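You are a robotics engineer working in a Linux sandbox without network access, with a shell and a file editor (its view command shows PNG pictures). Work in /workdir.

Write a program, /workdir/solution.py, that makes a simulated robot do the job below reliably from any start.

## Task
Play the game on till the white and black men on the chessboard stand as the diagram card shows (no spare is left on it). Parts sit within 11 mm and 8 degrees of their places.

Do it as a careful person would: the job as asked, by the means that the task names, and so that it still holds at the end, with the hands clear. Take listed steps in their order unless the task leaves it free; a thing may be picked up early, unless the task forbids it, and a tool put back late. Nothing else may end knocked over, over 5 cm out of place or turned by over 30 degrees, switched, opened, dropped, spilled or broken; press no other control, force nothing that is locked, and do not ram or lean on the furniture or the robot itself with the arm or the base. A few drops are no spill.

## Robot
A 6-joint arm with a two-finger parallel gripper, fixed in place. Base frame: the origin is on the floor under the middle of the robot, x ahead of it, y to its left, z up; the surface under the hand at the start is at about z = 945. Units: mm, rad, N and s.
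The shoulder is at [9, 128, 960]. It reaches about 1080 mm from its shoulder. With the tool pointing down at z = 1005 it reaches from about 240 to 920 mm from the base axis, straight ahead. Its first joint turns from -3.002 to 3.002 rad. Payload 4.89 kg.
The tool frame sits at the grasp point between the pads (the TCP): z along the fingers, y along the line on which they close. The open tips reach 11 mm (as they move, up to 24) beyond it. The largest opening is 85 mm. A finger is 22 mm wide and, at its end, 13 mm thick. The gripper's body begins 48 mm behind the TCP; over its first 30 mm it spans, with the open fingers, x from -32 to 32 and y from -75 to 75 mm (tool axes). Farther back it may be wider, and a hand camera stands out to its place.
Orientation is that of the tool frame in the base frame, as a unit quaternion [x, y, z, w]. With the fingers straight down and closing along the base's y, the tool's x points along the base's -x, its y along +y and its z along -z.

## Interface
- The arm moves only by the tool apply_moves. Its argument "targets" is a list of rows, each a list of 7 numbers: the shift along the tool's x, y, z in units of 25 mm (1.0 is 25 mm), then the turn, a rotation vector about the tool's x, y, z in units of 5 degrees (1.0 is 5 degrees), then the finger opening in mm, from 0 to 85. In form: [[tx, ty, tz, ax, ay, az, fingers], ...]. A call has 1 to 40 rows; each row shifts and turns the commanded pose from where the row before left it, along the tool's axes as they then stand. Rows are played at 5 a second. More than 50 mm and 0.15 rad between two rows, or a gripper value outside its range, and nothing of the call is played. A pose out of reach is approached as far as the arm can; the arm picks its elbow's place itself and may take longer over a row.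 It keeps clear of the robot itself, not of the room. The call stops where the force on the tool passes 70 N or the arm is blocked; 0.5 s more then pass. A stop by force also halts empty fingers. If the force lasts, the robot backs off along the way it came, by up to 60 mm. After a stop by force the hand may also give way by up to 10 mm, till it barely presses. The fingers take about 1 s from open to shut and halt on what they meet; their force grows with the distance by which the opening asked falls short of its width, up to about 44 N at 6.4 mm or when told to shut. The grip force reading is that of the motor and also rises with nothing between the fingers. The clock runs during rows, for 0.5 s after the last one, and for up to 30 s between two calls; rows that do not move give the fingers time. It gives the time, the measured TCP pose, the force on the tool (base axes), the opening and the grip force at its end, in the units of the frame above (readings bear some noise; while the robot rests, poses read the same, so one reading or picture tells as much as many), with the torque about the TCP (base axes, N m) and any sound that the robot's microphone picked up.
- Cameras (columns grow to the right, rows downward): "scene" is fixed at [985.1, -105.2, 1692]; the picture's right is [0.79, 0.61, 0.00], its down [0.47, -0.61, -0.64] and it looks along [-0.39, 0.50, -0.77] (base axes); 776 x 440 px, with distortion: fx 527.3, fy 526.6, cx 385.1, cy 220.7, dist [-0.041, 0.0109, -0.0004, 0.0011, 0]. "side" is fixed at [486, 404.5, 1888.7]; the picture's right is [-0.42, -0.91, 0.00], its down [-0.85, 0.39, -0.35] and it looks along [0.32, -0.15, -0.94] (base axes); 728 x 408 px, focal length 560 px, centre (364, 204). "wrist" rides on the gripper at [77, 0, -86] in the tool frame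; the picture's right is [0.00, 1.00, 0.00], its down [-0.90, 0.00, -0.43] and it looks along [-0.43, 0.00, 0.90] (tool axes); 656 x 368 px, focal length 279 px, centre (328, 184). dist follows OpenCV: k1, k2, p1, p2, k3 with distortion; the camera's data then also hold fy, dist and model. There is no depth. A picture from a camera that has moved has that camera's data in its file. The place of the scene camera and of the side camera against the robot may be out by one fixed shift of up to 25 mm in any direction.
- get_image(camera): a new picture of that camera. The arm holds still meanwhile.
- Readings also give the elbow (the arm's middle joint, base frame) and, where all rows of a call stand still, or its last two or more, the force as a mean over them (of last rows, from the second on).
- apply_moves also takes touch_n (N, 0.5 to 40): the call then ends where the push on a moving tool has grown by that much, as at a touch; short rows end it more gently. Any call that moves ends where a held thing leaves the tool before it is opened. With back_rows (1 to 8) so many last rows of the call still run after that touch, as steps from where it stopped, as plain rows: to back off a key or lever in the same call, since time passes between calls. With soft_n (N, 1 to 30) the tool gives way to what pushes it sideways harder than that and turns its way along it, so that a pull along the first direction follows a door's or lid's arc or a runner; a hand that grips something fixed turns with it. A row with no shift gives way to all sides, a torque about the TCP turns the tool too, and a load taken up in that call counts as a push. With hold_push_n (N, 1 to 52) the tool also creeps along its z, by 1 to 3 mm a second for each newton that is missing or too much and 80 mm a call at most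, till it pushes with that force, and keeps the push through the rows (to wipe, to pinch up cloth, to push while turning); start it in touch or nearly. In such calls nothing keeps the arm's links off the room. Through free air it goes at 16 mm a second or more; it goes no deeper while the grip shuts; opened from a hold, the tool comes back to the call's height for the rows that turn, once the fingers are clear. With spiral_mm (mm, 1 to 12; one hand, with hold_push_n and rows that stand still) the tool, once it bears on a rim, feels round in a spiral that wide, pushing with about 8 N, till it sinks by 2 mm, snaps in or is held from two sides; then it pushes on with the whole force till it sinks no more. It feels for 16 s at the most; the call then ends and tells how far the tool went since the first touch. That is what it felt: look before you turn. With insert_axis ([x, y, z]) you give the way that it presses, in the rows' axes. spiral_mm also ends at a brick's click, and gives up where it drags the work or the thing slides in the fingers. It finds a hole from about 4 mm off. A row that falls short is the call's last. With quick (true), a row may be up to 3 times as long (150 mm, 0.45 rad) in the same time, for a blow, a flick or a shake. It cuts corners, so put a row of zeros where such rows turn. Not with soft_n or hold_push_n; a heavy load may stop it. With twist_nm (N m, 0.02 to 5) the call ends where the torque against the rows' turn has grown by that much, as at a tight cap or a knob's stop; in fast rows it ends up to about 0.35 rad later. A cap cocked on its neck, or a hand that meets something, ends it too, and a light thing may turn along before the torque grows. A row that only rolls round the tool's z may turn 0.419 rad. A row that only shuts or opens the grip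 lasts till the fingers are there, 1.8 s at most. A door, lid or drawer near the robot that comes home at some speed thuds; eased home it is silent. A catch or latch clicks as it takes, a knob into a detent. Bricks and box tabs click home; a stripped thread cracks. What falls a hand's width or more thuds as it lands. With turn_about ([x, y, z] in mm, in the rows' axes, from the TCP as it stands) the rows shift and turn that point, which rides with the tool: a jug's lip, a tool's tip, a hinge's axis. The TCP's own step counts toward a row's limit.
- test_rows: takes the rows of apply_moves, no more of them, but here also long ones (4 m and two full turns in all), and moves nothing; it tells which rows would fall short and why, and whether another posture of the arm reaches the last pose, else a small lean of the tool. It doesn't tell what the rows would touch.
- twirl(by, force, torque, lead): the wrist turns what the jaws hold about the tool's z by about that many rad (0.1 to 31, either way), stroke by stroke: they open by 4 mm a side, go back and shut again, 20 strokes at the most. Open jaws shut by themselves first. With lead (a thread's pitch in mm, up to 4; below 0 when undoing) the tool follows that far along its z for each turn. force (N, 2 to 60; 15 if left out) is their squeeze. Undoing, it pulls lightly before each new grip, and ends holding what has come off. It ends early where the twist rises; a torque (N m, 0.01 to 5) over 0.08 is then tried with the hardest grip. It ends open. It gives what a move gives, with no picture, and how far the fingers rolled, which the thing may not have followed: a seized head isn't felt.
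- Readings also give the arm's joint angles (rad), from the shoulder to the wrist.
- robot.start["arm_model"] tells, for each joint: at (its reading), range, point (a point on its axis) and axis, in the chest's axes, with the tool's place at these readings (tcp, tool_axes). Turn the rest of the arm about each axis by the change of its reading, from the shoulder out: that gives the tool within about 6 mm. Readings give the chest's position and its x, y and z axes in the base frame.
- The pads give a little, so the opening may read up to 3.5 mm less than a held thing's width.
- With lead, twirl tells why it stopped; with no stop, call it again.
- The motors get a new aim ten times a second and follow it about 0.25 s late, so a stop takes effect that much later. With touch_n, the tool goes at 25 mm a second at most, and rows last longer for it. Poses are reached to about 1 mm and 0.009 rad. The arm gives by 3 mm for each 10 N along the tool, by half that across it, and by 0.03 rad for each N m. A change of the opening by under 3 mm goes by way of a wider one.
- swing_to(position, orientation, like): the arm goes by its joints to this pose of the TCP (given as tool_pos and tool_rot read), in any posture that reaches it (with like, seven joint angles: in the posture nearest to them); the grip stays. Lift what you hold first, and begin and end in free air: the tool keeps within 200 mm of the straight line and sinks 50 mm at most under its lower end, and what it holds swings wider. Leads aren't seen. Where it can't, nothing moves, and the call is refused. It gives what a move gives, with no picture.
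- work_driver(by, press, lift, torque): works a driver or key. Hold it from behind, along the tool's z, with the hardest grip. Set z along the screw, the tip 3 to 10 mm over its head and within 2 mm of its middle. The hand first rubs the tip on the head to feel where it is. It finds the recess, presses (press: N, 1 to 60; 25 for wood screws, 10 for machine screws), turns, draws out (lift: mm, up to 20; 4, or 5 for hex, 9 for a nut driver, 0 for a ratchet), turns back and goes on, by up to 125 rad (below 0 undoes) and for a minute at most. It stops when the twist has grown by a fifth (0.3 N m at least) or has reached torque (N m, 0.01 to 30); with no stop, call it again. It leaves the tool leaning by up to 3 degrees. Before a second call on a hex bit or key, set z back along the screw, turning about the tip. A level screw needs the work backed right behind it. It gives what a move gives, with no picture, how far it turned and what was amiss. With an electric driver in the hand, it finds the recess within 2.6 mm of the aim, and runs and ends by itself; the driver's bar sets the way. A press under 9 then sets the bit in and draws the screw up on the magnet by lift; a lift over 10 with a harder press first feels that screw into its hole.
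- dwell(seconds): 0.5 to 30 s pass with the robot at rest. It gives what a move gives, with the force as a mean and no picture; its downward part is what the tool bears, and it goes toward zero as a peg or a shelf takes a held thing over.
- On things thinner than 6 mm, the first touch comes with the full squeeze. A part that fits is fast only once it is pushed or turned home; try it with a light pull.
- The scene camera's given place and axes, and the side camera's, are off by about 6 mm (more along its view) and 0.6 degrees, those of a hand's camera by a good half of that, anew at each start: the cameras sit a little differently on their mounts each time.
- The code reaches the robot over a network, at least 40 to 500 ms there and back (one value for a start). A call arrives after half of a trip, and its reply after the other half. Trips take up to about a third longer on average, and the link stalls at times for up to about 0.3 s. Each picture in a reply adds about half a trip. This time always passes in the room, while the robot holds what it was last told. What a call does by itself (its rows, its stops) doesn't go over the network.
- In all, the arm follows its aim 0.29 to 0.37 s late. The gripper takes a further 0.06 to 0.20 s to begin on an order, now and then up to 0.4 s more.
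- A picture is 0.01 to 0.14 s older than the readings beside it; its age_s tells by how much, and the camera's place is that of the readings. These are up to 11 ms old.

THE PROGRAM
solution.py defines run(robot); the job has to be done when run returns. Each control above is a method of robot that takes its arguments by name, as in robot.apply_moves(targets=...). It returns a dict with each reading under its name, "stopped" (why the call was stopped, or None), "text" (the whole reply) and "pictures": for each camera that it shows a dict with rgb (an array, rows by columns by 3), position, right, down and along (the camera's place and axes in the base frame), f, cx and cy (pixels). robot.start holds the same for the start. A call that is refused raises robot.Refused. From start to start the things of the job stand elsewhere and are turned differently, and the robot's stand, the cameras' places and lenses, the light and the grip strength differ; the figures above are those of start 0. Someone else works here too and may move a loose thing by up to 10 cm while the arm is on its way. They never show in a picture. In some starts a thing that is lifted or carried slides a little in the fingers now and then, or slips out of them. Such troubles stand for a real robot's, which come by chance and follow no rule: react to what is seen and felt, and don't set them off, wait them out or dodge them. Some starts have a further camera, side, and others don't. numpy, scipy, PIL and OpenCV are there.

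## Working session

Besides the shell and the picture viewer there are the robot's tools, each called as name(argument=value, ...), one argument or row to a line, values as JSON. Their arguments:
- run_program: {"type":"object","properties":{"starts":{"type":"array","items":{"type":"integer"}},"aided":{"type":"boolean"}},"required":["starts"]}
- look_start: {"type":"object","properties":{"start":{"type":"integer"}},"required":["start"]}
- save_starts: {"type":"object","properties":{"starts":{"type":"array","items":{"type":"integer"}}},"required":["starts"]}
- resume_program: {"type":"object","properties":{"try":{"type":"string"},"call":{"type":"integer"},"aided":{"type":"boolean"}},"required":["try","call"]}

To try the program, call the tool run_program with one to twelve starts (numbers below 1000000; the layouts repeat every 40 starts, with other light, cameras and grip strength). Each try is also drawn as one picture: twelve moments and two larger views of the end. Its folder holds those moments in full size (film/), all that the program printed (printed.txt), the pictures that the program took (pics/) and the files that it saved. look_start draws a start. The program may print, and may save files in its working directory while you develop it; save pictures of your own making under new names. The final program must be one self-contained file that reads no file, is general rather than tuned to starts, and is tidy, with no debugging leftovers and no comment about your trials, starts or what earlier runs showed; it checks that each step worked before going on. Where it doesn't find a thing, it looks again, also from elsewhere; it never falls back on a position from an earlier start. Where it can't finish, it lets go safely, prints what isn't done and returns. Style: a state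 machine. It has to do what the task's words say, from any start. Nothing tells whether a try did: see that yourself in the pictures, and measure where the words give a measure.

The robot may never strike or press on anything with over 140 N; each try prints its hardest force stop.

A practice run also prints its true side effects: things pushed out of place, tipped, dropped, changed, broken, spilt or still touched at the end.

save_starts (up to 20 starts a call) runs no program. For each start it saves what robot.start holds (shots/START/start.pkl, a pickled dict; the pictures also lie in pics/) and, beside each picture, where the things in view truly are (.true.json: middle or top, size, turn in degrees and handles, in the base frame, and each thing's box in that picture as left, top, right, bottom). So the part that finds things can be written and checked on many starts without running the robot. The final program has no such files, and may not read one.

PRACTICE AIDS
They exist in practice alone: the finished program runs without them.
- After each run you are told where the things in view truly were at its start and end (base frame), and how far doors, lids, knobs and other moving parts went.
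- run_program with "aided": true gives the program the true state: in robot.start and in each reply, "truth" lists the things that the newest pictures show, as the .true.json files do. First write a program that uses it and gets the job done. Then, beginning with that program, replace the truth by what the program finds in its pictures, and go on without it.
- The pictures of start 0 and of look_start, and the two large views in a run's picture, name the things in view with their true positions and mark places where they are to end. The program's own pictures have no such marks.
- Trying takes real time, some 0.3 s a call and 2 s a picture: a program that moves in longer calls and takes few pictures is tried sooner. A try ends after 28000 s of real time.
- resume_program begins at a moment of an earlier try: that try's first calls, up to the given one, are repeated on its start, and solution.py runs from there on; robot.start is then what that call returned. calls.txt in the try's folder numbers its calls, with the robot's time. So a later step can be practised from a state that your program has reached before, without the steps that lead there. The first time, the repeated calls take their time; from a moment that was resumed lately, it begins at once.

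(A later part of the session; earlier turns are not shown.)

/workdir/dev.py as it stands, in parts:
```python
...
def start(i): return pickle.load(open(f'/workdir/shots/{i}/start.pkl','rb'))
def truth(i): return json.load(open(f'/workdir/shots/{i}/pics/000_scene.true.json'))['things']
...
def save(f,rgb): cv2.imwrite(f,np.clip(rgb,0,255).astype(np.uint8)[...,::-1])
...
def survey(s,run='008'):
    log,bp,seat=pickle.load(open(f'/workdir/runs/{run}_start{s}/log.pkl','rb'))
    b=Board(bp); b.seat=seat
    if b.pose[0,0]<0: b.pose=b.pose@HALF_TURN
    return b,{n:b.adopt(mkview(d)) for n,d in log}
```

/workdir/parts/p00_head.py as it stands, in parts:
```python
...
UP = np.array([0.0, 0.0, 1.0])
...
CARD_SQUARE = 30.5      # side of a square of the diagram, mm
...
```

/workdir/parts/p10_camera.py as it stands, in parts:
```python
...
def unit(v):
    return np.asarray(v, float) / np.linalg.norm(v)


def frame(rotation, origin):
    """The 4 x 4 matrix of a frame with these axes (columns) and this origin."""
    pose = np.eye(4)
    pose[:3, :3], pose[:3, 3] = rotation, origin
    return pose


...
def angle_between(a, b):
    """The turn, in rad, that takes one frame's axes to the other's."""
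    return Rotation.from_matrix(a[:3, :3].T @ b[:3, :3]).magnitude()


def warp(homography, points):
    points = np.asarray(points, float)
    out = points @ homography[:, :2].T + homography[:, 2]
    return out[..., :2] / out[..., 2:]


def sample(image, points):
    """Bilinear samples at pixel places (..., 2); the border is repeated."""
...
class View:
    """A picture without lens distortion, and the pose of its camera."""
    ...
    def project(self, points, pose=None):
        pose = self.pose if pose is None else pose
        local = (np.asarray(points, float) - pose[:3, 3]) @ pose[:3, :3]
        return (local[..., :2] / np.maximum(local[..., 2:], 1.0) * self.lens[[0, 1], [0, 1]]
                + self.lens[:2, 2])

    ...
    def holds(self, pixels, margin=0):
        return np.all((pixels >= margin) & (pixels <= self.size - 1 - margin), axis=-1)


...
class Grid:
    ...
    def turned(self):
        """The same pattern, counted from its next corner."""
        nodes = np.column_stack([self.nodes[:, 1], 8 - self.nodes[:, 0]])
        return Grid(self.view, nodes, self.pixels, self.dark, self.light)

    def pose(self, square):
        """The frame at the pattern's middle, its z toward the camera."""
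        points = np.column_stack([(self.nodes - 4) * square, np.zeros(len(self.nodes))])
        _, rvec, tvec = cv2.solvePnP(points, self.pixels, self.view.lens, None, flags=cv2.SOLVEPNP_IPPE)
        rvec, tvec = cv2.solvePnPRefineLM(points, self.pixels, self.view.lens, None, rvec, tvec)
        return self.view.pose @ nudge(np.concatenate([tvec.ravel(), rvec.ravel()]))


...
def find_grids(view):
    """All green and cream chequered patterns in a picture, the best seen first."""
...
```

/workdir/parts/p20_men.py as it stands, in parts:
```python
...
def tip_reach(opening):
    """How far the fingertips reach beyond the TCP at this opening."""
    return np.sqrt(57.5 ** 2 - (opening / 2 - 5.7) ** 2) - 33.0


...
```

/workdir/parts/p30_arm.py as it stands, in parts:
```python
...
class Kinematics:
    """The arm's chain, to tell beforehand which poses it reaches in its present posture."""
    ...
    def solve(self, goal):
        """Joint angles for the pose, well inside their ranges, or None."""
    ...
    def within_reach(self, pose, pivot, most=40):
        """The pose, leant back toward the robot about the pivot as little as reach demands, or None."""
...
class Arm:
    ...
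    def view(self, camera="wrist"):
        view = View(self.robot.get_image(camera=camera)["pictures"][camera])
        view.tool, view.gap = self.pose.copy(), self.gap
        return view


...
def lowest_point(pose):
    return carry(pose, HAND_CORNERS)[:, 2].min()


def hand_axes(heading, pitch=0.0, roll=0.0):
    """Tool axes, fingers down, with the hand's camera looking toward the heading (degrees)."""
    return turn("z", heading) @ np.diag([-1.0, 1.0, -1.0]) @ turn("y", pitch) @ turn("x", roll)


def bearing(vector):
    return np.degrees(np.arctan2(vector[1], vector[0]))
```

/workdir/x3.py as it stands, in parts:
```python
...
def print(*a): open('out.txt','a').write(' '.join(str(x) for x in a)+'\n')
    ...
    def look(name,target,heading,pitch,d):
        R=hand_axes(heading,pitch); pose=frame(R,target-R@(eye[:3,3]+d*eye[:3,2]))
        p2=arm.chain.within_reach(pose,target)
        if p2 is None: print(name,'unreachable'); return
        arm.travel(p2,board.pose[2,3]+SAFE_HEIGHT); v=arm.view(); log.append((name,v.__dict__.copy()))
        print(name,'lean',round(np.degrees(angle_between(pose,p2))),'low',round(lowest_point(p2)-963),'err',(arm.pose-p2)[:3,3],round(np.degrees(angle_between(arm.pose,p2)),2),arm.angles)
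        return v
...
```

```bash
cd /workdir && cat parts/p20_men.py parts/p30_arm.py parts/p40_board.py
```

```text
# ---------------------------------------------------------------- the men's shapes

def turned_shape(foot, outline):
    rings = [(0, foot), (4, foot), (5, foot - 2), (8, foot - 2), (9, foot - 4)] + outline
    return [(z, r, r, r) for z, r in rings]


# Level rings from the foot up: height, reach to the front, to the back and to each side (mm).
RINGS = {
    "pawn": turned_shape(14.7, [(20, 8), (30, 5.3), (38, 4), (43, 4.2), (49, 7), (53, 7.5), (57, 6), (60, 2)]),
    "rook": turned_shape(15, [(20, 8.3), (30, 6.6), (40, 5.4), (53, 5.5), (59, 9), (71, 9)]),
    "bishop": turned_shape(15, [(20, 8.2), (30, 6), (40, 4.6), (53, 4.7), (57, 6.5), (64, 7.8), (69, 8),
                                (75, 6), (79, 1.5)]),
    "queen": turned_shape(16, [(20, 9.3), (30, 7.2), (45, 5.1), (65, 4.8), (69, 7), (75, 8), (82, 10.8),
                               (86, 10.8)]),
    "king": turned_shape(16, [(20, 9.2), (30, 7), (42, 5.6), (59, 5.8), (64.5, 9), (68, 7.2), (75, 8.8),
                              (80, 8.8), (85, 3.5), (89, 2.5), (92, 4.5), (97, 2)]),
    "knight": turned_shape(15, []) + [(18, 12, 11.5, 9), (28, 14, 15, 8), (38, 14.5, 15, 7.5), (45, 12, 15, 7),
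                                      (51, 8, 15, 6.5), (54, 18, 15, 6.5), (58, 20, 14.5, 6.5),
                                      (65, 15, 14, 6.5), (71, 9, 12, 5.5), (76, 2, 5, 4)],
}
HEIGHT = {kind: rings[-1][0] for kind, rings in RINGS.items()}


def ring_points(rings, count=14):
    z, front, back, side = np.array(rings, float).T[..., None]
    around = np.arange(count) * 2 * np.pi / count
    x = (front - back) / 2 + (front + back) / 2 * np.cos(around)
    return np.dstack([x, side * np.sin(around), z + 0 * around])


MESH = {kind: ring_points(rings) for kind, rings in RINGS.items()}


def skin_points(rings):
    """Points all over a man, about 3 mm apart."""
    table = np.array(rings, float)
    levels = np.unique(np.concatenate([table[:, 0], np.arange(0, table[-1, 0], 4.0)]))
    fine = np.column_stack([np.interp(levels, table[:, 0], column) for column in table.T])
    lids = [(z, f * k, b * k, s * k) for z, f, b, s in table[[0, -1]] for k in (0.3, 0.65)]
    return ring_points(np.vstack([fine, lids]), 20).reshape(-1, 3)


SKIN = {kind: skin_points(rings) for kind, rings in RINGS.items()}


def tip_reach(opening):
    """How far the fingertips reach beyond the TCP at this opening."""
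    return np.sqrt(57.5 ** 2 - (opening / 2 - 5.7) ** 2) - 33.0


def hand_clearance(points, narrow, wide):
    """Least distance from points (tool frame) to the space that the hand sweeps, coming along its z."""
    inner, outer, tip = narrow / 2, wide / 2, tip_reach(min(narrow, wide))
    # Half width in x, span in y, and how far each part reaches along z.
    parts = np.array([(11, inner, outer + 13.5, tip), (14, inner, outer + 21, tip - 37),
                      (14, inner, outer + 30, tip - 42), (14, inner, min(outer + 38, 76), tip - 57),
                      (20, inner, outer + 14, tip - 60), (14, inner, min(outer + 47, 76), tip - 72),
                      (32, 0, 45, -47), (45, 0, 76, -70), (100, 0, 25, -72)])
    x, y, z = np.abs(points[..., 0, None]), np.abs(points[..., 1, None]), points[..., 2, None]
    gaps = np.stack([x - parts[:, 0], np.maximum(parts[:, 1] - y, y - parts[:, 2]), z - parts[:, 3]])
    distance = np.linalg.norm(np.maximum(gaps, 0), axis=0) + np.minimum(gaps.max(axis=0), 0)
    return distance.min(axis=(-1, -2), initial=50.0)


# ---------------------------------------------------------------- the arm

class Kinematics:
    """The arm's chain, to tell beforehand which poses it reaches in its present posture."""

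    def __init__(self, start):
        model = start["arm_model"]
        self.chest = frame(np.array(start["chest axes"], float).T, start["chest position"])
        self.at, self.limits = np.array(model["at"]), np.array(model["range"])
        self.moving = np.nonzero(np.ptp(self.limits, axis=1) > 0)[0]
        self.points, self.axes = np.array(model["point"]), np.array(model["axis"])
        self.cross = [np.cross(np.eye(3), axis) for axis in self.axes]
        self.tool = frame(np.array(model["tool_axes"], float).T, model["tcp"])

    def forward(self, angles):
        """The tool's pose, and a point on each joint's axis and its direction."""
        pose, points, axes = self.chest, [], []
        for k in self.moving:
            points.append(carry(pose, self.points[k]))
            axes.append(pose[:3, :3] @ self.axes[k])
            angle, cross = angles[k] - self.at[k], self.cross[k]
            rotation = np.eye(3) + np.sin(angle) * cross + (1 - np.cos(angle)) * cross @ cross
            pose = pose @ frame(rotation, self.points[k] - rotation @ self.points[k])
        return pose @ self.tool, np.array(points), np.array(axes)

    def solve(self, goal):
        """Joint angles for the pose, well inside their ranges, or None."""
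        angles = self.at.copy()
        low, high = self.limits[self.moving].T + np.array([[0.25], [-0.25]])
        roll_range, low[-1], high[-1] = high[-1], -np.inf, np.inf
        for _ in range(40):
            pose, points, axes = self.forward(angles)
            shift = goal[:3, 3] - pose[:3, 3]
            twist = cv2.Rodrigues(goal[:3, :3] @ pose[:3, :3].T)[0].ravel()
            error = np.concatenate([shift, 200 * twist])
            if np.linalg.norm(error) < 0.5:
                angles[-1] = (angles[-1] + np.pi) % (2 * np.pi) - np.pi
                return angles if abs(angles[-1]) < roll_range else None
            slopes = np.hstack([np.cross(axes, pose[:3, 3] - points), 200 * axes]).T
            step = np.linalg.solve(slopes.T @ slopes + 25 * np.eye(len(axes)), slopes.T @ error)
            step *= min(1.0, 0.5 / np.abs(step).max())
            moved = np.clip(angles[self.moving] + step, low, high)
            if np.abs(moved - angles[self.moving]).max() < 1e-4:
                break
            angles[self.moving] = moved
        return None

    def within_reach(self, pose, pivot, most=40):
        """The pose, leant back toward the robot about the pivot as little as reach demands, or None."""
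        level_axis = unit(np.cross([pivot[0], pivot[1], 0], UP))
        for lean in range(0, most + 1, 3):
            rotation = Rotation.from_rotvec(level_axis * np.radians(lean)).as_matrix()
            leant = frame(rotation, pivot - rotation @ pivot) @ pose
            if self.solve(leant) is not None:
                return leant
        return None


class Setback(Exception):
    """A step did not go as planned."""


class Arm:
    """Moves the tool through poses in the base frame and keeps the newest readings."""

    def __init__(self, robot):
        self.robot, self.chain = robot, Kinematics(robot.start)
        self.note(robot.start)
        self.aim, self.opening = self.pose.copy(), min(self.gap, 85.0)

    def note(self, reply):
        self.pose = frame(Rotation.from_quat(reply["tool_rot"]).as_matrix(), reply["tool_pos"])
        self.gap, self.angles = reply["finger_gap"], np.array(reply["joint angles"])
        self.stopped = reply["stopped"]

    def play(self, poses, **options):
        """One row for each pose. True if the tool came to the last."""
        for first in range(0, len(poses), 40):
            track = [self.aim] + poses[first:first + 40]
            steps = [np.linalg.inv(a) @ b for a, b in zip(track, track[1:])]
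            rows = [[*step[:3, 3] / 25, *Rotation.from_matrix(step[:3, :3]).as_rotvec(degrees=True) / 5,
                     self.opening] for step in steps]
            self.note(self.robot.apply_moves(targets=np.array(rows).tolist(), **options))
            if self.stopped or not is_near(self.pose, track[-1], 6, 0.04):
                self.resume_from(track)
                return False
            self.aim = track[-1].copy()
            self.aim[:3, 3] += 0.15 * (self.pose - self.aim)[:3, 3]
        return True

    def resume_from(self, track):
        """After a stop the commanded pose lies on the track, or else where the tool is."""
        fine = [pose for a, b in zip(track, track[1:]) for pose in between(a, b, 0.3, 0.01)]
        nearest = min(fine, key=lambda pose: np.linalg.norm((pose - self.pose)[:3, 3]))
        self.aim = nearest if is_near(nearest, self.pose, 2.5, 0.015) else self.pose.copy()

    def glide(self, goal, step=30, **options):
        """Straight to the goal, `step` mm a row. True if it got there."""
        return self.play(between(self.aim, goal, step, 0.1), **options)

    def travel(self, goal, floor):
        """To the goal by the joints, with the hand kept above the height `floor` on the way."""
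        end = self.chain.solve(goal)
        if end is None:
            raise Setback("a pose is out of reach")
        count = 2 + int(np.abs(end - self.angles).max() / 0.1)
        floor = min(floor, lowest_point(self.aim), lowest_point(goal))
        track = [self.aim]
        for share in np.arange(1, count) / count:
            pose = self.chain.forward(self.angles + share * (end - self.angles))[0]
            pose[2, 3] += max(0.0, floor - lowest_point(pose))
            track += between(track[-1], pose, 45, 0.14)
        if not self.play(track[1:] + between(track[-1], goal, 20, 0.07) + [goal]):
            raise Setback(f"the arm was held up on its way ({self.stopped})")

    def set_fingers(self, opening):
        self.opening = float(opening)
        self.play([self.aim] * 3)

    def view(self, camera="wrist"):
        view = View(self.robot.get_image(camera=camera)["pictures"][camera])
        view.tool, view.gap = self.pose.copy(), self.gap
        return view


def is_near(a, b, mm, rad):
    return np.linalg.norm((a - b)[:3, 3]) < mm and angle_between(a, b) < rad


def between(start, goal, mm, rad):
    """Poses in even steps of at most that size, ending on the goal."""
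    twist = Rotation.from_matrix(start[:3, :3].T @ goal[:3, :3]).as_rotvec()
    shift = (goal - start)[:3, 3]
    count = max(1, int(np.ceil(max(np.linalg.norm(shift) / mm, np.linalg.norm(twist) / rad))))
    return [frame(start[:3, :3] @ cv2.Rodrigues(twist * share)[0], start[:3, 3] + shift * share)
            for share in np.arange(1, count + 1) / count]


def lowest_point(pose):
    return carry(pose, HAND_CORNERS)[:, 2].min()


def hand_axes(heading, pitch=0.0, roll=0.0):
    """Tool axes, fingers down, with the hand's camera looking toward the heading (degrees)."""
    return turn("z", heading) @ np.diag([-1.0, 1.0, -1.0]) @ turn("y", pitch) @ turn("x", roll)


def bearing(vector):
    return np.degrees(np.arctan2(vector[1], vector[0]))


# ---------------------------------------------------------------- the board

def level(pose):
    return frame(turn("z", bearing(pose[:3, 0])), pose[:3, 3])


def lying_grids(view):
    return [grid for grid in find_grids(view) if grid.pose(SQUARE)[2, 2] > 0.95]


class Board:
    """The board's frame (x along the ranks, y along the files) and the true seat of the hand's camera."""

    def __init__(self, pose):
        self.pose, self.seat = level(pose), np.eye(4)

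    def camera(self, view):
        return np.linalg.inv(self.pose) @ view.given @ self.seat

    def adopt(self, view):
        """Refer a picture of the hand's camera to the board's frame."""
        view.pose = self.camera(view)
        return view

    def move_to(self, grids):
        """Take the place on which most of these sightings agree."""
        poses = [level(grid.pose(SQUARE)) for grid in grids]
        poses = [pose @ HALF_TURN if pose[:3, 0] @ self.pose[:3, 0] < 0 else pose for pose in poses]
        self.pose = max(poses, key=lambda a: sum(
            len(grid.nodes) for b, grid in zip(poses, grids) if is_near(a, b, 18, 0.1)))

    def calibrate(self, grids):
        """Fit the board's place and the camera's seat to the crossings. Gives the miss in pixels."""
        nodes = [np.round(self.adopt(grid.view).on_level(grid.pixels, 0) / SQUARE) * SQUARE for grid in grids]
        rough = self.pose

        def misses(x):
            self.pose, self.seat = rough @ nudge([*x[:3], 0, 0, x[3]]), nudge(x[4:])
            seen = [(grid.view.project(points, self.camera(grid.view)) - grid.pixels).ravel()
                    for grid, points in zip(grids, nodes)]
            return np.concatenate(seen + [x[4:7] / 30, x[7:] * 10])

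        best = least_squares(misses, np.zeros(10), loss="soft_l1", f_scale=0.3, x_scale="jac").x
        return np.median(np.abs(misses(best)))
```

```bash
cd /workdir && cat mk.py dev.py mont.py x3.py x2.py; ls runs
```

```text
import glob,sys
s=''.join(open(f).read() for f in sorted(glob.glob('/workdir/parts/p*.py')))
for f in sys.argv[1:]: s+='\n\n'+open(f).read()
open('/workdir/solution.py','w').write(s.rstrip()+'\n')
import glob,pickle,json,time
for _f in sorted(glob.glob('/workdir/parts/p*.py')): exec(compile(open(_f).read(),_f,'exec'))
np.set_printoptions(precision=2,suppress=True,linewidth=200)
def start(i): return pickle.load(open(f'/workdir/shots/{i}/start.pkl','rb'))
def truth(i): return json.load(open(f'/workdir/shots/{i}/pics/000_scene.true.json'))['things']
def loadpic(f):
    p=json.load(open(f[:-4]+'.json')); p['rgb']=cv2.imread(f)[...,::-1].copy(); return p
def save(f,rgb): cv2.imwrite(f,np.clip(rgb,0,255).astype(np.uint8)[...,::-1])
def mkview(d):
    v=View.__new__(View); v.__dict__.update(d); v.rgb=v.rgb.astype(np.float32); return v
def survey(s,run='008'):
    log,bp,seat=pickle.load(open(f'/workdir/runs/{run}_start{s}/log.pkl','rb'))
    b=Board(bp); b.seat=seat
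    if b.pose[0,0]<0: b.pose=b.pose@HALF_TURN
    return b,{n:b.adopt(mkview(d)) for n,d in log}
import cv2, numpy as np, sys
def mont(files, out, cols=2, w=776, h=440):
    ims=[]
    for f in files:
        im=cv2.imread(f)
        if im is None: im=np.zeros((h,w,3),np.uint8)
        s=min(w/im.shape[1],h/im.shape[0])
        im=cv2.resize(im,None,fx=s,fy=s,interpolation=cv2.INTER_CUBIC if s>1 else cv2.INTER_AREA)
        c=np.zeros((h,w,3),np.uint8); c[:im.shape[0],:im.shape[1]]=im[:h,:w]
        cv2.putText(c,f[-28:],(4,14),0,0.5,(0,255,255),1)
        ims.append(c)
    while len(ims)%cols: ims.append(np.zeros((h,w,3),np.uint8))
    cv2.imwrite(out,np.vstack([np.hstack(ims[i:i+cols]) for i in range(0,len(ims),cols)]))
if __name__=='__main__':
    mont(sys.argv[3:],sys.argv[1],int(sys.argv[2]))
import pickle
np.set_printoptions(precision=2,suppress=True,linewidth=200)
def print(*a): open('out.txt','a').write(' '.join(str(x) for x in a)+'\n')
def run(robot):
    arm=Arm(robot); log=[]
    views=[View(p) for p in robot.start['pictures'].values()]
    eye=np.linalg.inv(arm.pose)@View(robot.start['pictures']['wrist']).given
    grids=[g for v in views for g in find_grids(v)]
    flat=[g for g in grids if g.pose(SQUARE)[2,2]>0.95]; cards=[g for g in grids if g.pose(SQUARE)[2,2]<0.8]
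    board=Board(max(flat,key=lambda g:len(g.nodes)).pose(SQUARE))
    def look(name,target,heading,pitch,d):
        R=hand_axes(heading,pitch); pose=frame(R,target-R@(eye[:3,3]+d*eye[:3,2]))
        p2=arm.chain.within_reach(pose,target)
        if p2 is None: print(name,'unreachable'); return
        arm.travel(p2,board.pose[2,3]+SAFE_HEIGHT); v=arm.view(); log.append((name,v.__dict__.copy()))
        print(name,'lean',round(np.degrees(angle_between(pose,p2))),'low',round(lowest_point(p2)-963),'err',(arm.pose-p2)[:3,3],round(np.degrees(angle_between(arm.pose,p2)),2),arm.angles)
        return v
    gs=[]
    for k,(out,h,p,d) in enumerate([(0,0,10,380),(30,-75,0,340),(80,0,-15,300),(30,70,0,340),(-30,130,0,330),(-60,-20,20,310)]):
        c=board.pose[:3,3]; r=unit([c[0],c[1],0])
        v=look(f'b{k}',c+out*r,bearing(r)+h,p,d)
        if v is not None: gs+=lying_grids(v)[:1]
        if k==0: board.move_to(gs)
    board.move_to(gs); print('miss',board.calibrate(gs),board.pose[:3,3],bearing(board.pose[:3,0]),board.seat[:3,3],[len(g.nodes) for g in gs])
    if cards:
        card=max(cards,key=lambda g:len(g.nodes)).pose(CARD_SQUARE)
        for d in (330,250):
            n=card[:3,2]; right=unit(np.cross(UP,n)); down=np.degrees(np.arcsin(n[2]))
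            v=look(f'c{d}',card[:3,3]+right*45+UP*30,bearing(-n),down+5-64.4,d)
            if v is None: continue
            v.pose=v.given@board.seat; g=[g for g in find_grids(v) if g.pose(SQUARE)[2,2]<0.8]
            if g: card=g[0].pose(CARD_SQUARE); print(card[:3,3])
    pickle.dump((log,board.pose,board.seat),open('log.pkl','wb'))
def run(robot):
    a=XArm(robot); t=robot.start['truth']
    a1=np.array(t[0]['centre']); B=frame(turn('z',-43.87),[a1[0]+194.7,a1[1]+3.6,963])
    def sq(n): return carry(B,[('abcdefgh'.index(n[0])-3.5)*39.05,(int(n[1])-4.5)*39.05,0])
    K=dict(p='pawn',r='rook',n='knight',b='bishop',q='queen',k='king')
    rows=['rnbqkb.r','ppp..ppp','.....n..','...pp...','..p.....','...p....','pp..pppp','rnbqkbnr']
    men={f'{"abcdefgh"[i]}{j+1}':[K[c],0] for j,r in enumerate(rows) for i,c in enumerate(r) if c!='.'}
    men['b1'][1]=105; men['f3'][1]=15; men['g8'][1]=-75; men['b8'][1]=-165
    def pts(n): return carry(frame(turn('z',men[n][1]),sq(n)),SKIN[men[n][0]])
    last={}
    def changes(o,tag):
        for i,x in enumerate(o['truth']):
            key=(x['name'],tuple(x['centre']),x['tilt'])
            if key not in last: last[key]=1; print('   TRUTH',tag,x['name'],x['centre'],(carry(np.linalg.inv(B),x['centre'])[:2]/39.05+4.5).round(2),'yaw',x['yaw'],'tilt',x['tilt'],x['foot_top_z'])
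    for x in t: last[(x['name'],tuple(x['centre']),x['tilt'])]=1
    TIP=dict(pawn=36,rook=45,knight=40,bishop=50,king=55)
    for s,d in [('g8','f6'),('b1','c3'),('e7','e6'),('f1','e2'),('f8','e7'),('e1','g1'),('h1','f1'),('a7','a6')]:
        kind=men[s][0]; others=np.vstack([pts(n) for n in men if n!=s]); best=None
        for yaw in (range(-60,121,5) if kind!='knight' else [men[s][1]+k for k in (-180,0,180) if -80<=men[s][1]+k<=100]):
            R=turn('z',yaw)@DOWN
            c=min(hand_clearance((others[np.linalg.norm(others-sq(n),axis=1)<140]-sq(n)-[0,0,TIP[kind]+24.4])@R,14,32) for n in (s,d))
            if best is None or min(c,8)-abs(yaw-20)/100>best[0]: best=(min(c,8)-abs(yaw-20)/100,c,yaw,R)
        _,c,yaw,R=best; tree=cKDTree(others); me=pts(s)
        for lift in range(8,130,3):
            if min(tree.query(me+(sq(d)-sq(s))*f+[0,0,lift])[0].min() for f in np.linspace(0,1,25))>5: break
        print('MOVE',s,d,kind,'yaw',yaw,'clear',round(c,1),'lift',lift)
        z=TIP[kind]+24.4; up=lambda n,h: frame(R,sq(n)+[0,0,h])
        changes(a.go(up(s,135),32),'above'); changes(a.snap(s+'above'),'above')
        changes(a.go(up(s,z),32,step=20),'down')
        o=a.take(robot.apply_moves(targets=[[0]*6+[0]]*3)); a.g=0; print('  grip',o['finger_gap'],o['finger_force'],o['force'],o['wrist_torque']); changes(o,'grip')
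        o=a.go(up(s,z+lift),step=15); changes(o,'lift'); 
        if o['stopped'] or o['finger_gap']<5: print('LOST',o['text']); changes(a.snap('lost'),'lost'); a.snap('lost','scene'); break
        o=a.go(up(d,z+lift),step=15); changes(o,'carry')
        if o['stopped'] or o['finger_gap']<5: print('LOST',o['text']); changes(a.snap('lost'),'lost'); a.snap('lost','scene'); break
        a.snap(s+'held')
        if lift>12:
            o=a.go(up(d,z+10),step=15); changes(o,'lower')
            if o['stopped'] or o['finger_gap']<5: print('LOST',o['text']); changes(a.snap('lost'),'lost'); a.snap('lost','scene'); break
        o=a.go(up(d,z-4),step=2,touch_n=3,settle=0); changes(o,'touch')
        o=a.take(robot.apply_moves(targets=[[0]*6+[32]]*3)); a.g=32
        changes(a.go(up(d,135),step=25),'done'); men[d]=men.pop(s)
    a.go(aim(B[:3,3],46,0,380),85); changes(a.snap('end'),'end')
    a.dump()
003_start0
004_start0
005_start0
006_start1
006_start11
006_start14
006_start16
006_start2
006_start25
007_start12
007_start13
007_start18
007_start19
007_start20
007_start23
007_start42
007_start54
008_start0
008_start10
008_start19
008_start21
008_start27
```

View /workdir/start0/pics/000_scene.png

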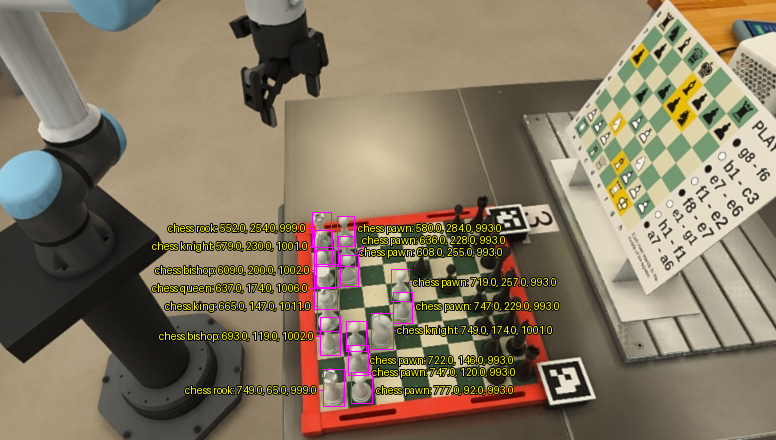

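```bash
cd /workdir && ls runs/008_start0 runs/008_start0/pics && cat > t7.py <<'E'
exec(open('dev.py').read())
ims=[]
for s in (0,19,10):
    b,vs=survey(s)
    ims.append(np.hstack([vs['c330'].rgb,vs['c250'].rgb]))
save('v/cards.png',np.vstack(ims))
b,vs=survey(0)
save('v/surv0.png',np.vstack([np.hstack([vs[f'b{k}'].rgb,vs[f'b{k+1}'].rgb]) for k in (0,2,4)]))
E
python t7.py
```

```text
runs/008_start0:
calls.txt
film
film.png
log.pkl
out.txt
pics
printed.txt
solution.py

runs/008_start0/pics:
000_scene.json
000_scene.png
000_side.json
000_side.png
000_wrist.json
000_wrist.png
003_wrist.json
003_wrist.png
006_wrist.json
006_wrist.png
009_wrist.json
009_wrist.png
012_wrist.json
012_wrist.png
014_wrist.json
014_wrist.png
018_wrist.json
018_wrist.png
021_wrist.json
021_wrist.png
023_wrist.json
023_wrist.png
```

View /workdir/v/cards.png

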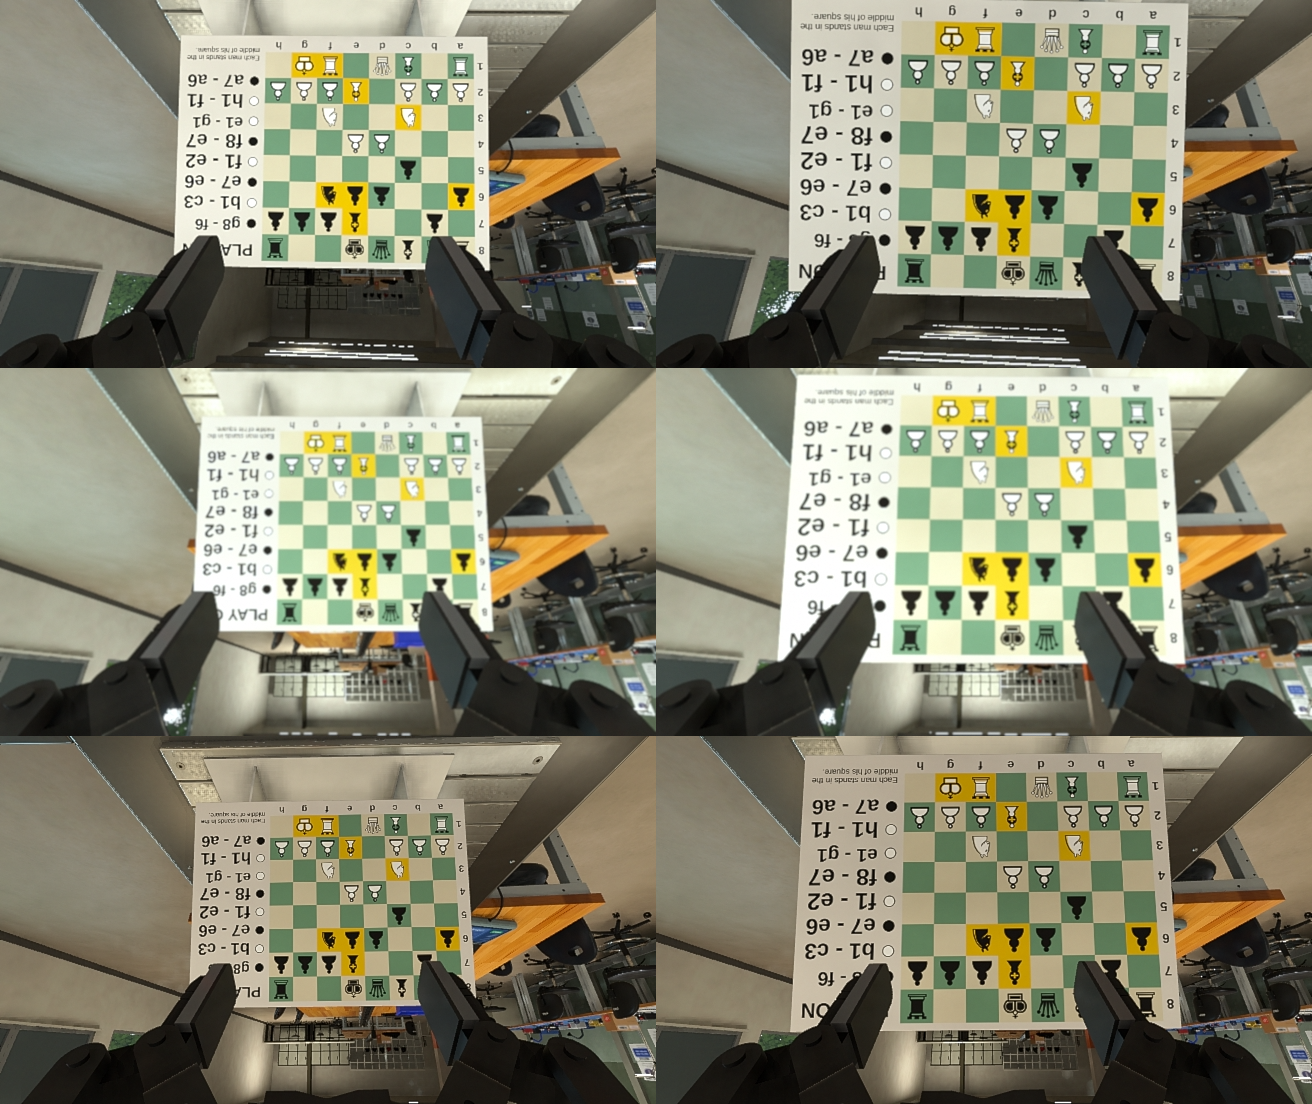

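View /workdir/v/surv0.png

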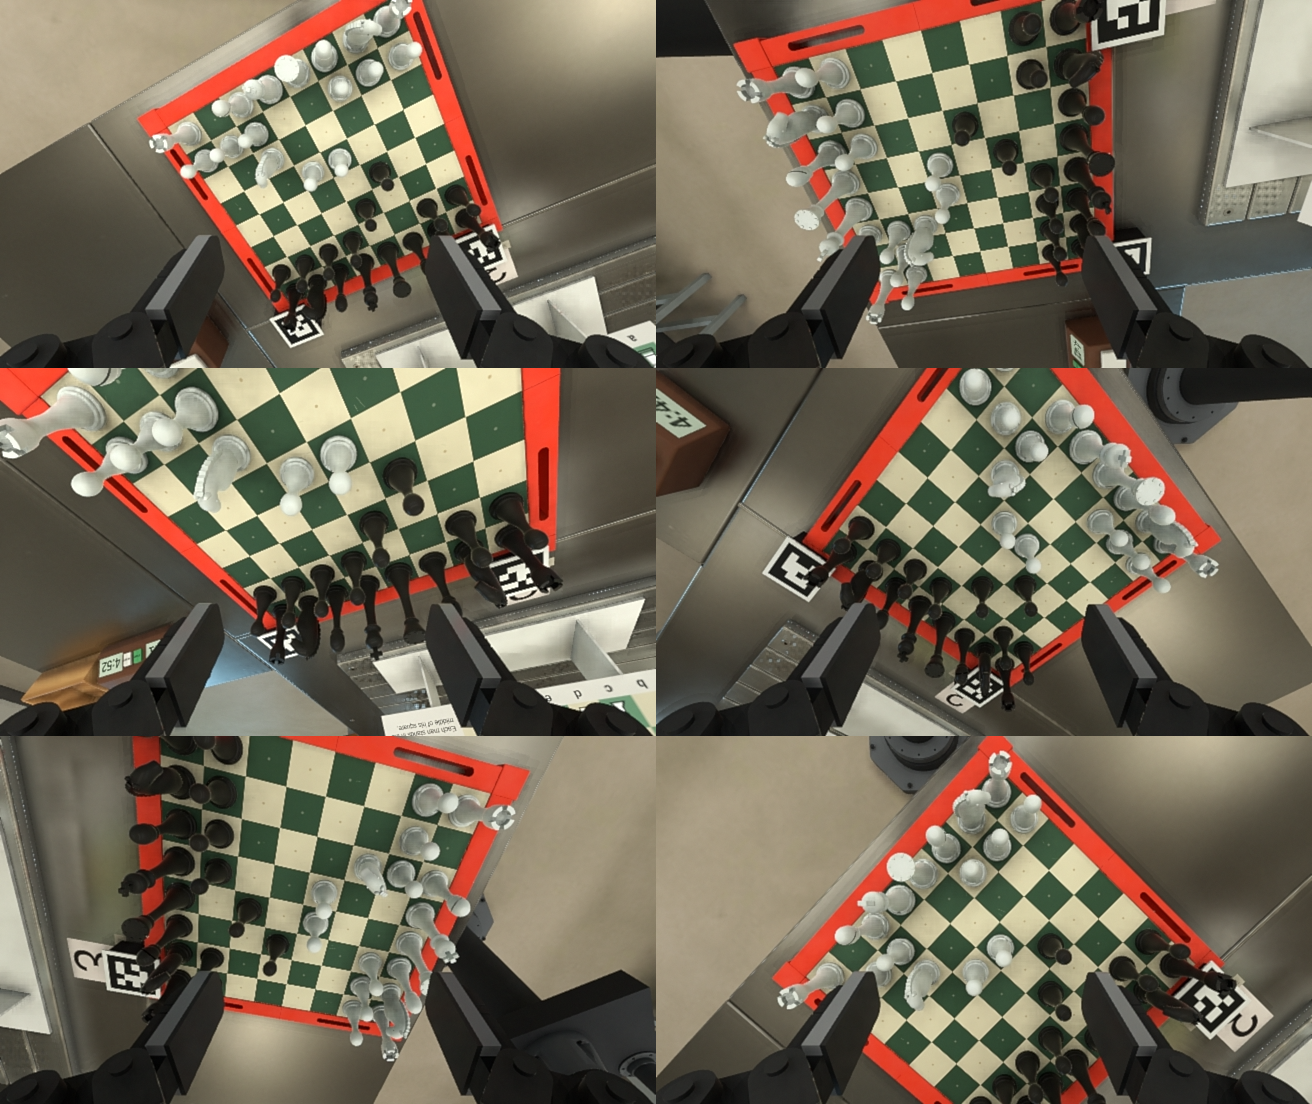

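```bash
cd /workdir && python - <<'E'
s=open('parts/p20_men.py').read()
old=s[s.index('def hand_clearance'):]
new='''def hand_parts(narrow, wide):
    """Boxes round the hand, open between two widths: half width in x, span in y, reach along z."""
    inner, outer, tip = narrow / 2, wide / 2, tip_reach(narrow)
    return np.array([(11, inner, outer + 13.5, tip), (14, inner, outer + 21, tip - 37),
                     (14, inner, outer + 30, tip - 42), (14, inner, min(outer + 38, 76), tip - 57),
                     (20, inner, outer + 14, tip - 60), (14, inner, min(outer + 47, 76), tip - 72),
                     (32, 0, 45, -47), (45, 0, 76, -70), (100, 0, 25, -72)])


def hand_clearance(points, narrow, wide):
    """Least distance from points (tool frame) to the space that the hand sweeps, coming along its z."""
    parts = hand_parts(narrow, wide)
    x, y, z = np.abs(points[..., 0, None]), np.abs(points[..., 1, None]), points[..., 2, None]
    gaps = np.stack([x - parts[:, 0], np.maximum(parts[:, 1] - y, y - parts[:, 2]), z - parts[:, 3]])
    distance = np.linalg.norm(np.maximum(gaps, 0), axis=0) + np.minimum(gaps.max(axis=0), 0)
    return distance.min(axis=(-1, -2), initial=50.0)


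def finger_mask(view, seat):
    """The pixels of a picture of the hand's camera that the fingers may hide."""
    mask = np.zeros(view.rgb.shape[:2], np.uint8)
    eye = np.linalg.inv(view.tool) @ view.given @ seat
    for (half, inner, outer, reach), side in itertools.product(hand_parts(view.gap, view.gap)[:6], (1, -1)):
        corners = list(itertools.product((-half, half), (side * inner, side * outer), (reach, -65)))
        cv2.fillConvexPoly(mask, cv2.convexHull(view.project(corners, eye).astype(np.int32)), 1)
    return cv2.dilate(mask, np.ones((9, 9))) > 0


'''
open('parts/p20_men.py','w').write(s.replace(old,new))
E
cat > t7.py <<'E'
exec(open('dev.py').read())
S=48
def flat(views,seat):
    u,v=np.meshgrid((np.arange(13*S)+.5)/S-1, 8.5-(np.arange(int(9.5*S))+.5)/S)
    tot=0;ws=0
    for vw in views:
        vw.pose=vw.given@seat
        g=[g for g in find_grids(vw) if g.pose(CARD_SQUARE)[2,2]<0.8][0]
        if g.pose(CARD_SQUARE)[2,1]<0: g=g.turned().turned()
        px=warp(g.mapping,np.dstack([u,v]))
        free=(sample(finger_mask(vw,seat).astype(np.float32),px)<0.01)&vw.holds(px)
        sc=np.linalg.norm(np.diff(warp(g.mapping,[[4,4],[5,4]]),axis=0))
        w=free[...,None]*sc**4
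        tot=tot+w*sample(vw.rgb,px); ws=ws+w
    return tot/np.maximum(ws,1e-6)
ims=[]
for s in (0,19,10,21):
    b,vs=survey(s); ims.append(flat([vs['c330'],vs['c250']],b.seat))
save('v/cards.png',np.vstack([np.hstack(ims[:2]),np.hstack(ims[2:])]))
E
python t7.py
```

```text
(no output)
```

View /workdir/v/cards.png

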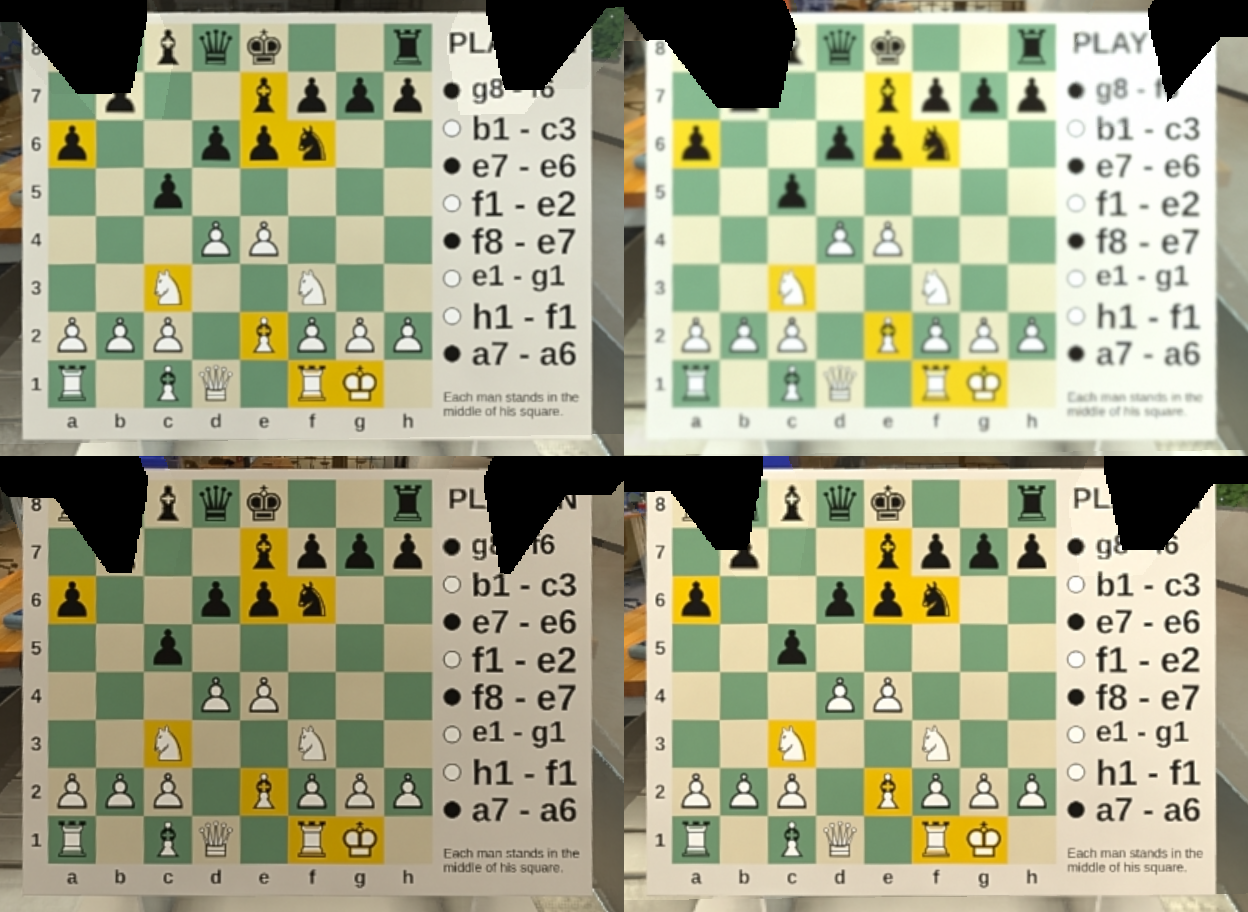

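```bash
cd /workdir && cat > t7.py <<'E'
exec(open('dev.py').read())
s=start(0); k=Kinematics(s); print(k.limits, k.at)
for i in range(30):
    t=truth(i); c=np.array(t[0]['centre'])[:2]+[194.7,3.6]
    print(i,c,round(np.linalg.norm(c)),round(bearing(c)),'side' in start(i)['pictures'], start(i)['tool_pos'])
eye=np.linalg.inv(frame(Rotation.from_quat(s['tool_rot']).as_matrix(),s['tool_pos']))@View(s['pictures']['wrist']).given
print(eye)
for i in (0,21,14,27):
  k=Kinematics(start(i)); c=np.array([*(np.array(truth(i)[0]['centre'])[:2]+[194.7,3.6]),963]); r=unit([c[0],c[1],0])
  for out,h,p,d in [(0,0,10,370),(90,140,25,300),(90,-140,25,300),(110,140,15,270),(110,-140,15,270),(30,-75,0,340),(30,70,0,340),(-60,-20,20,310)]:
    R=hand_axes(bearing(r)+h,p); target=c+out*r; ray=eye[:3,:3]@unit([0,-0.12,1]); pose=frame(R,target-R@(eye[:3,3]+d*ray))
    p2=k.within_reach(pose,target)
    print(i,(out,h,p,d),None if p2 is None else (round(np.degrees(angle_between(pose,p2))),round(lowest_point(p2)-963),((p2@eye)[:3,3]-c)@r, k.solve(p2)))
E
python t7.py
```

```text
[[-2.97  2.97]
 [-1.66  1.95]
 [ 0.    0.  ]
 [ 0.03  2.86]
 [-1.15  4.76]
 [-2.97  2.97]
 [-3.05  3.05]] [0.38 0.01 0.   1.44 1.45 1.57 0.38]
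0 [746.7 257.6] 790 19 True [468.6, 307.5, 1189.2]
1 [675.7 116.6] 686 10 True [218.4, 320.7, 1280.2]
2 [640.7 222.6] 678 19 True [345.6, 367.8, 1208.4]
3 [746.7 116.6] 756 9 True [464.8, -94.8, 1225.7]
4 [711.7 152.6] 728 12 True [429.1, 52.6, 1245.7]
5 [711.7 293.6] 770 22 True [521.4, 204.9, 1199.9]
6 [711.7 293.6] 770 22 True [468.4, 64.6, 1214.6]
7 [711.7 222.6] 746 17 True [388.4, 7.6, 1294.9]
8 [711.7 222.6] 746 17 True [432.9, 193.3, 1234.5]
9 [711.7 151.6] 728 12 True [321.7, 348.4, 1212.2]
10 [711.7  81.6] 716 7 True [356.4, -153.7, 1288.2]
11 [675.7 116.6] 686 10 True [551.1, 51.6, 1225.2]
12 [675.7 187.6] 701 16 True [263.2, 398.1, 1270.9]
13 [675.7 187.6] 701 16 True [485.7, 151.9, 1194.6]
14 [640.7 222.6] 678 19 True [501.5, 207.0, 1213.5]
15 [746.7 116.6] 756 9 True [290.2, 441.7, 1189.4]
16 [640.7 222.6] 678 19 True [536.9, -161.7, 1203.9]
17 [746.7 187.6] 770 14 True [314.1, 355.3, 1237.0]
18 [675.7 187.6] 701 16 True [429.4, 100.5, 1197.6]
19 [640.7 151.6] 658 13 True [277.1, 483.2, 1191.1]
20 [675.7 116.6] 686 10 True [429.1, -202.4, 1264.6]
21 [675.7 328.6] 751 26 True [532.5, 135.1, 1200.4]
22 [711.7 293.6] 770 22 True [468.3, 73.7, 1282.0]
23 [640.7 293.6] 705 25 True [295.4, 371.2, 1250.8]
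24 [675.7 258.6] 723 21 True [285.1, 263.5, 1281.8]
25 [640.7 222.6] 678 19 True [360.4, 353.8, 1221.9]
26 [746.7 116.6] 756 9 True [474.3, 10.2, 1273.5]
27 [711.7  81.6] 716 7 True [333.5, 364.0, 1195.8]
28 [675.7 257.6] 723 21 True [347.5, 172.7, 1286.5]
29 [711.7 293.6] 770 22 True [369.3, 285.4, 1228.9]
[[  0.    -0.9   -0.43  76.4 ]
 [  1.     0.    -0.     0.  ]
 [  0.    -0.43   0.9  -85.6 ]
 [  0.     0.     0.     1.  ]]
0 (0, 0, 10, 370) (6, 241, np.float64(-94.28987923717887), array([ 0.17,  0.7 ,  0.  ,  0.36,  0.99,  1.58, -0.16]))
0 (90, 140, 25, 300) (0, 161, np.float64(64.81907725155763), array([ 0.32,  0.51,  0.  ,  1.05,  1.9 ,  1.84, -2.5 ]))
0 (90, -140, 25, 300) (0, 161, np.float64(65.25421275989545), array([0.01, 0.49, 0.  , 1.06, 1.78, 1.2 , 2.17]))
0 (110, 140, 15, 270) (0, 140, np.float64(123.38195065691029), array([ 0.26,  0.71,  0.  ,  0.71,  1.63,  1.72, -2.53]))
0 (110, -140, 15, 270) (0, 140, np.float64(123.77357261441435), array([0.1 , 0.7 , 0.  , 0.71, 1.57, 1.36, 2.23]))
0 (30, -75, 0, 340) (0, 211, np.float64(2.064057705268473), array([0.22, 0.76, 0.  , 0.35, 1.11, 1.57, 1.2 ]))
0 (30, 70, 0, 340) (0, 211, np.float64(-7.766471138244148), array([ 0.14,  0.73,  0.  ,  0.4 ,  1.14,  1.57, -1.42]))
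0 (-60, -20, 20, 310) (6, 180, np.float64(-86.02793609761287), array([0.12, 0.72, 0.  , 0.46, 0.94, 1.5 , 0.12]))
21 (0, 0, 10, 370) (3, 242, np.float64(-75.43570116281438), array([ 0.3 ,  0.66,  0.  ,  0.41,  0.95,  1.59, -0.15]))
21 (90, 140, 25, 300) (0, 161, np.float64(64.81907725155772), array([ 0.45,  0.42,  0.  ,  1.18,  1.94,  1.85, -2.49]))
21 (90, -140, 25, 300) (0, 161, np.float64(65.25421275989545), array([0.13, 0.39, 0.  , 1.2 , 1.82, 1.2 , 2.16]))
21 (110, 140, 15, 270) (0, 140, np.float64(123.38195065691045), array([ 0.39,  0.59,  0.  ,  0.9 ,  1.71,  1.72, -2.52]))
21 (110, -140, 15, 270) (0, 140, np.float64(123.7735726144144), array([0.22, 0.58, 0.  , 0.91, 1.65, 1.36, 2.23]))
21 (30, -75, 0, 340) (0, 211, np.float64(2.0640577052684272), array([0.35, 0.6 , 0.  , 0.64, 1.23, 1.57, 1.2 ]))
21 (30, 70, 0, 340) (0, 211, np.float64(-7.766471138244182), array([ 0.26,  0.58,  0.  ,  0.67,  1.25,  1.57, -1.42]))
21 (-60, -20, 20, 310) (0, 176, np.float64(-53.59659445881304), array([0.25, 0.79, 0.  , 0.34, 0.78, 1.52, 0.14]))
14 (0, 0, 10, 370) (0, 242, np.float64(-56.374759075034184), array([ 0.16,  0.47,  0.  ,  0.72,  1.01,  1.6 , -0.17]))
14 (90, 140, 25, 300) (0, 161, np.float64(64.81907725155772), array([ 0.32,  0.23,  0.  ,  1.44,  2.01,  1.84, -2.5 ]))
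14 (90, -140, 25, 300) (0, 161, np.float64(65.25421275989538), array([-0.05,  0.2 ,  0.  ,  1.44,  1.86,  1.19,  2.11]))
14 (110, 140, 15, 270) (0, 140, np.float64(123.38195065691023), array([ 0.25,  0.38,  0.  ,  1.22,  1.82,  1.72, -2.54]))
14 (110, -140, 15, 270) (0, 140, np.float64(123.77357261441432), array([0.07, 0.37, 0.  , 1.22, 1.74, 1.36, 2.19]))
14 (30, -75, 0, 340) (0, 211, np.float64(2.0640577052684304), array([0.21, 0.36, 0.  , 1.  , 1.36, 1.57, 1.18]))
14 (30, 70, 0, 340) (0, 211, np.float64(-7.76647113824418), array([ 0.11,  0.34,  0.  ,  1.02,  1.36,  1.57, -1.45]))
14 (-60, -20, 20, 310) (0, 176, np.float64(-53.59659445881298), array([0.1 , 0.48, 0.  , 0.85, 0.99, 1.53, 0.11]))
27 (0, 0, 10, 370) (0, 242, np.float64(-56.37475907503412), array([-0.07,  0.6 ,  0.  ,  0.5 ,  0.93,  1.6 , -0.18]))
27 (90, 140, 25, 300) (0, 161, np.float64(64.81907725155767), array([ 0.08,  0.31,  0.  ,  1.34,  2.  ,  1.84, -2.52]))
27 (90, -140, 25, 300) (0, 161, np.float64(65.25421275989534), array([-0.26,  0.29,  0.  ,  1.32,  1.83,  1.19,  2.11]))
27 (110, 140, 15, 270) (0, 140, np.float64(123.38195065691022), array([ 0.02,  0.47,  0.  ,  1.09,  1.78,  1.72, -2.55]))
27 (110, -140, 15, 270) (0, 140, np.float64(123.7735726144142), array([-0.16,  0.47,  0.  ,  1.08,  1.7 ,  1.36,  2.19]))
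27 (30, -75, 0, 340) (0, 211, np.float64(2.064057705268367), array([-0.03,  0.46,  0.  ,  0.86,  1.31,  1.57,  1.17]))
27 (30, 70, 0, 340) (0, 211, np.float64(-7.766471138244228), array([-0.12,  0.44,  0.  ,  0.88,  1.32,  1.57, -1.46]))
27 (-60, -20, 20, 310) (0, 176, np.float64(-53.59659445881296), array([-0.13,  0.6 ,  0.  ,  0.66,  0.92,  1.53,  0.1 ]))
```

```bash
cd /workdir && python - <<'E'
s=open('x3.py').read()
s=s.replace("(eye[:3,3]+d*eye[:3,2])","(eye[:3,3]+d*eye[:3,:3]@unit([0,-0.12,1]))")
s=s.replace("[(0,0,10,380),(30,-75,0,340),(80,0,-15,300),(30,70,0,340),(-30,130,0,330),(-60,-20,20,310)]","[(0,0,10,370),(20,-75,10,330),(90,-135,20,290),(-70,-20,20,300),(20,70,10,330),(90,135,20,290)]")
s=s.replace("for d in (330,250):","for nm,u,vv,d in (('c0',1.5,0.5,310),('c1',1.5,3,270),('c2',4,3,220)):")
s=s.replace("v=look(f'c{d}',card[:3,3]+right*45+UP*30,bearing(-n),down+5-64.4,d)","v=look(nm,card[:3,3]+right*u*30.5+np.cross(n,right)*vv*30.5,bearing(-n),down-64.4,d)")
open('x3.py','w').write(s)
E
python mk.py x3.py
```

```text
(no output)
```

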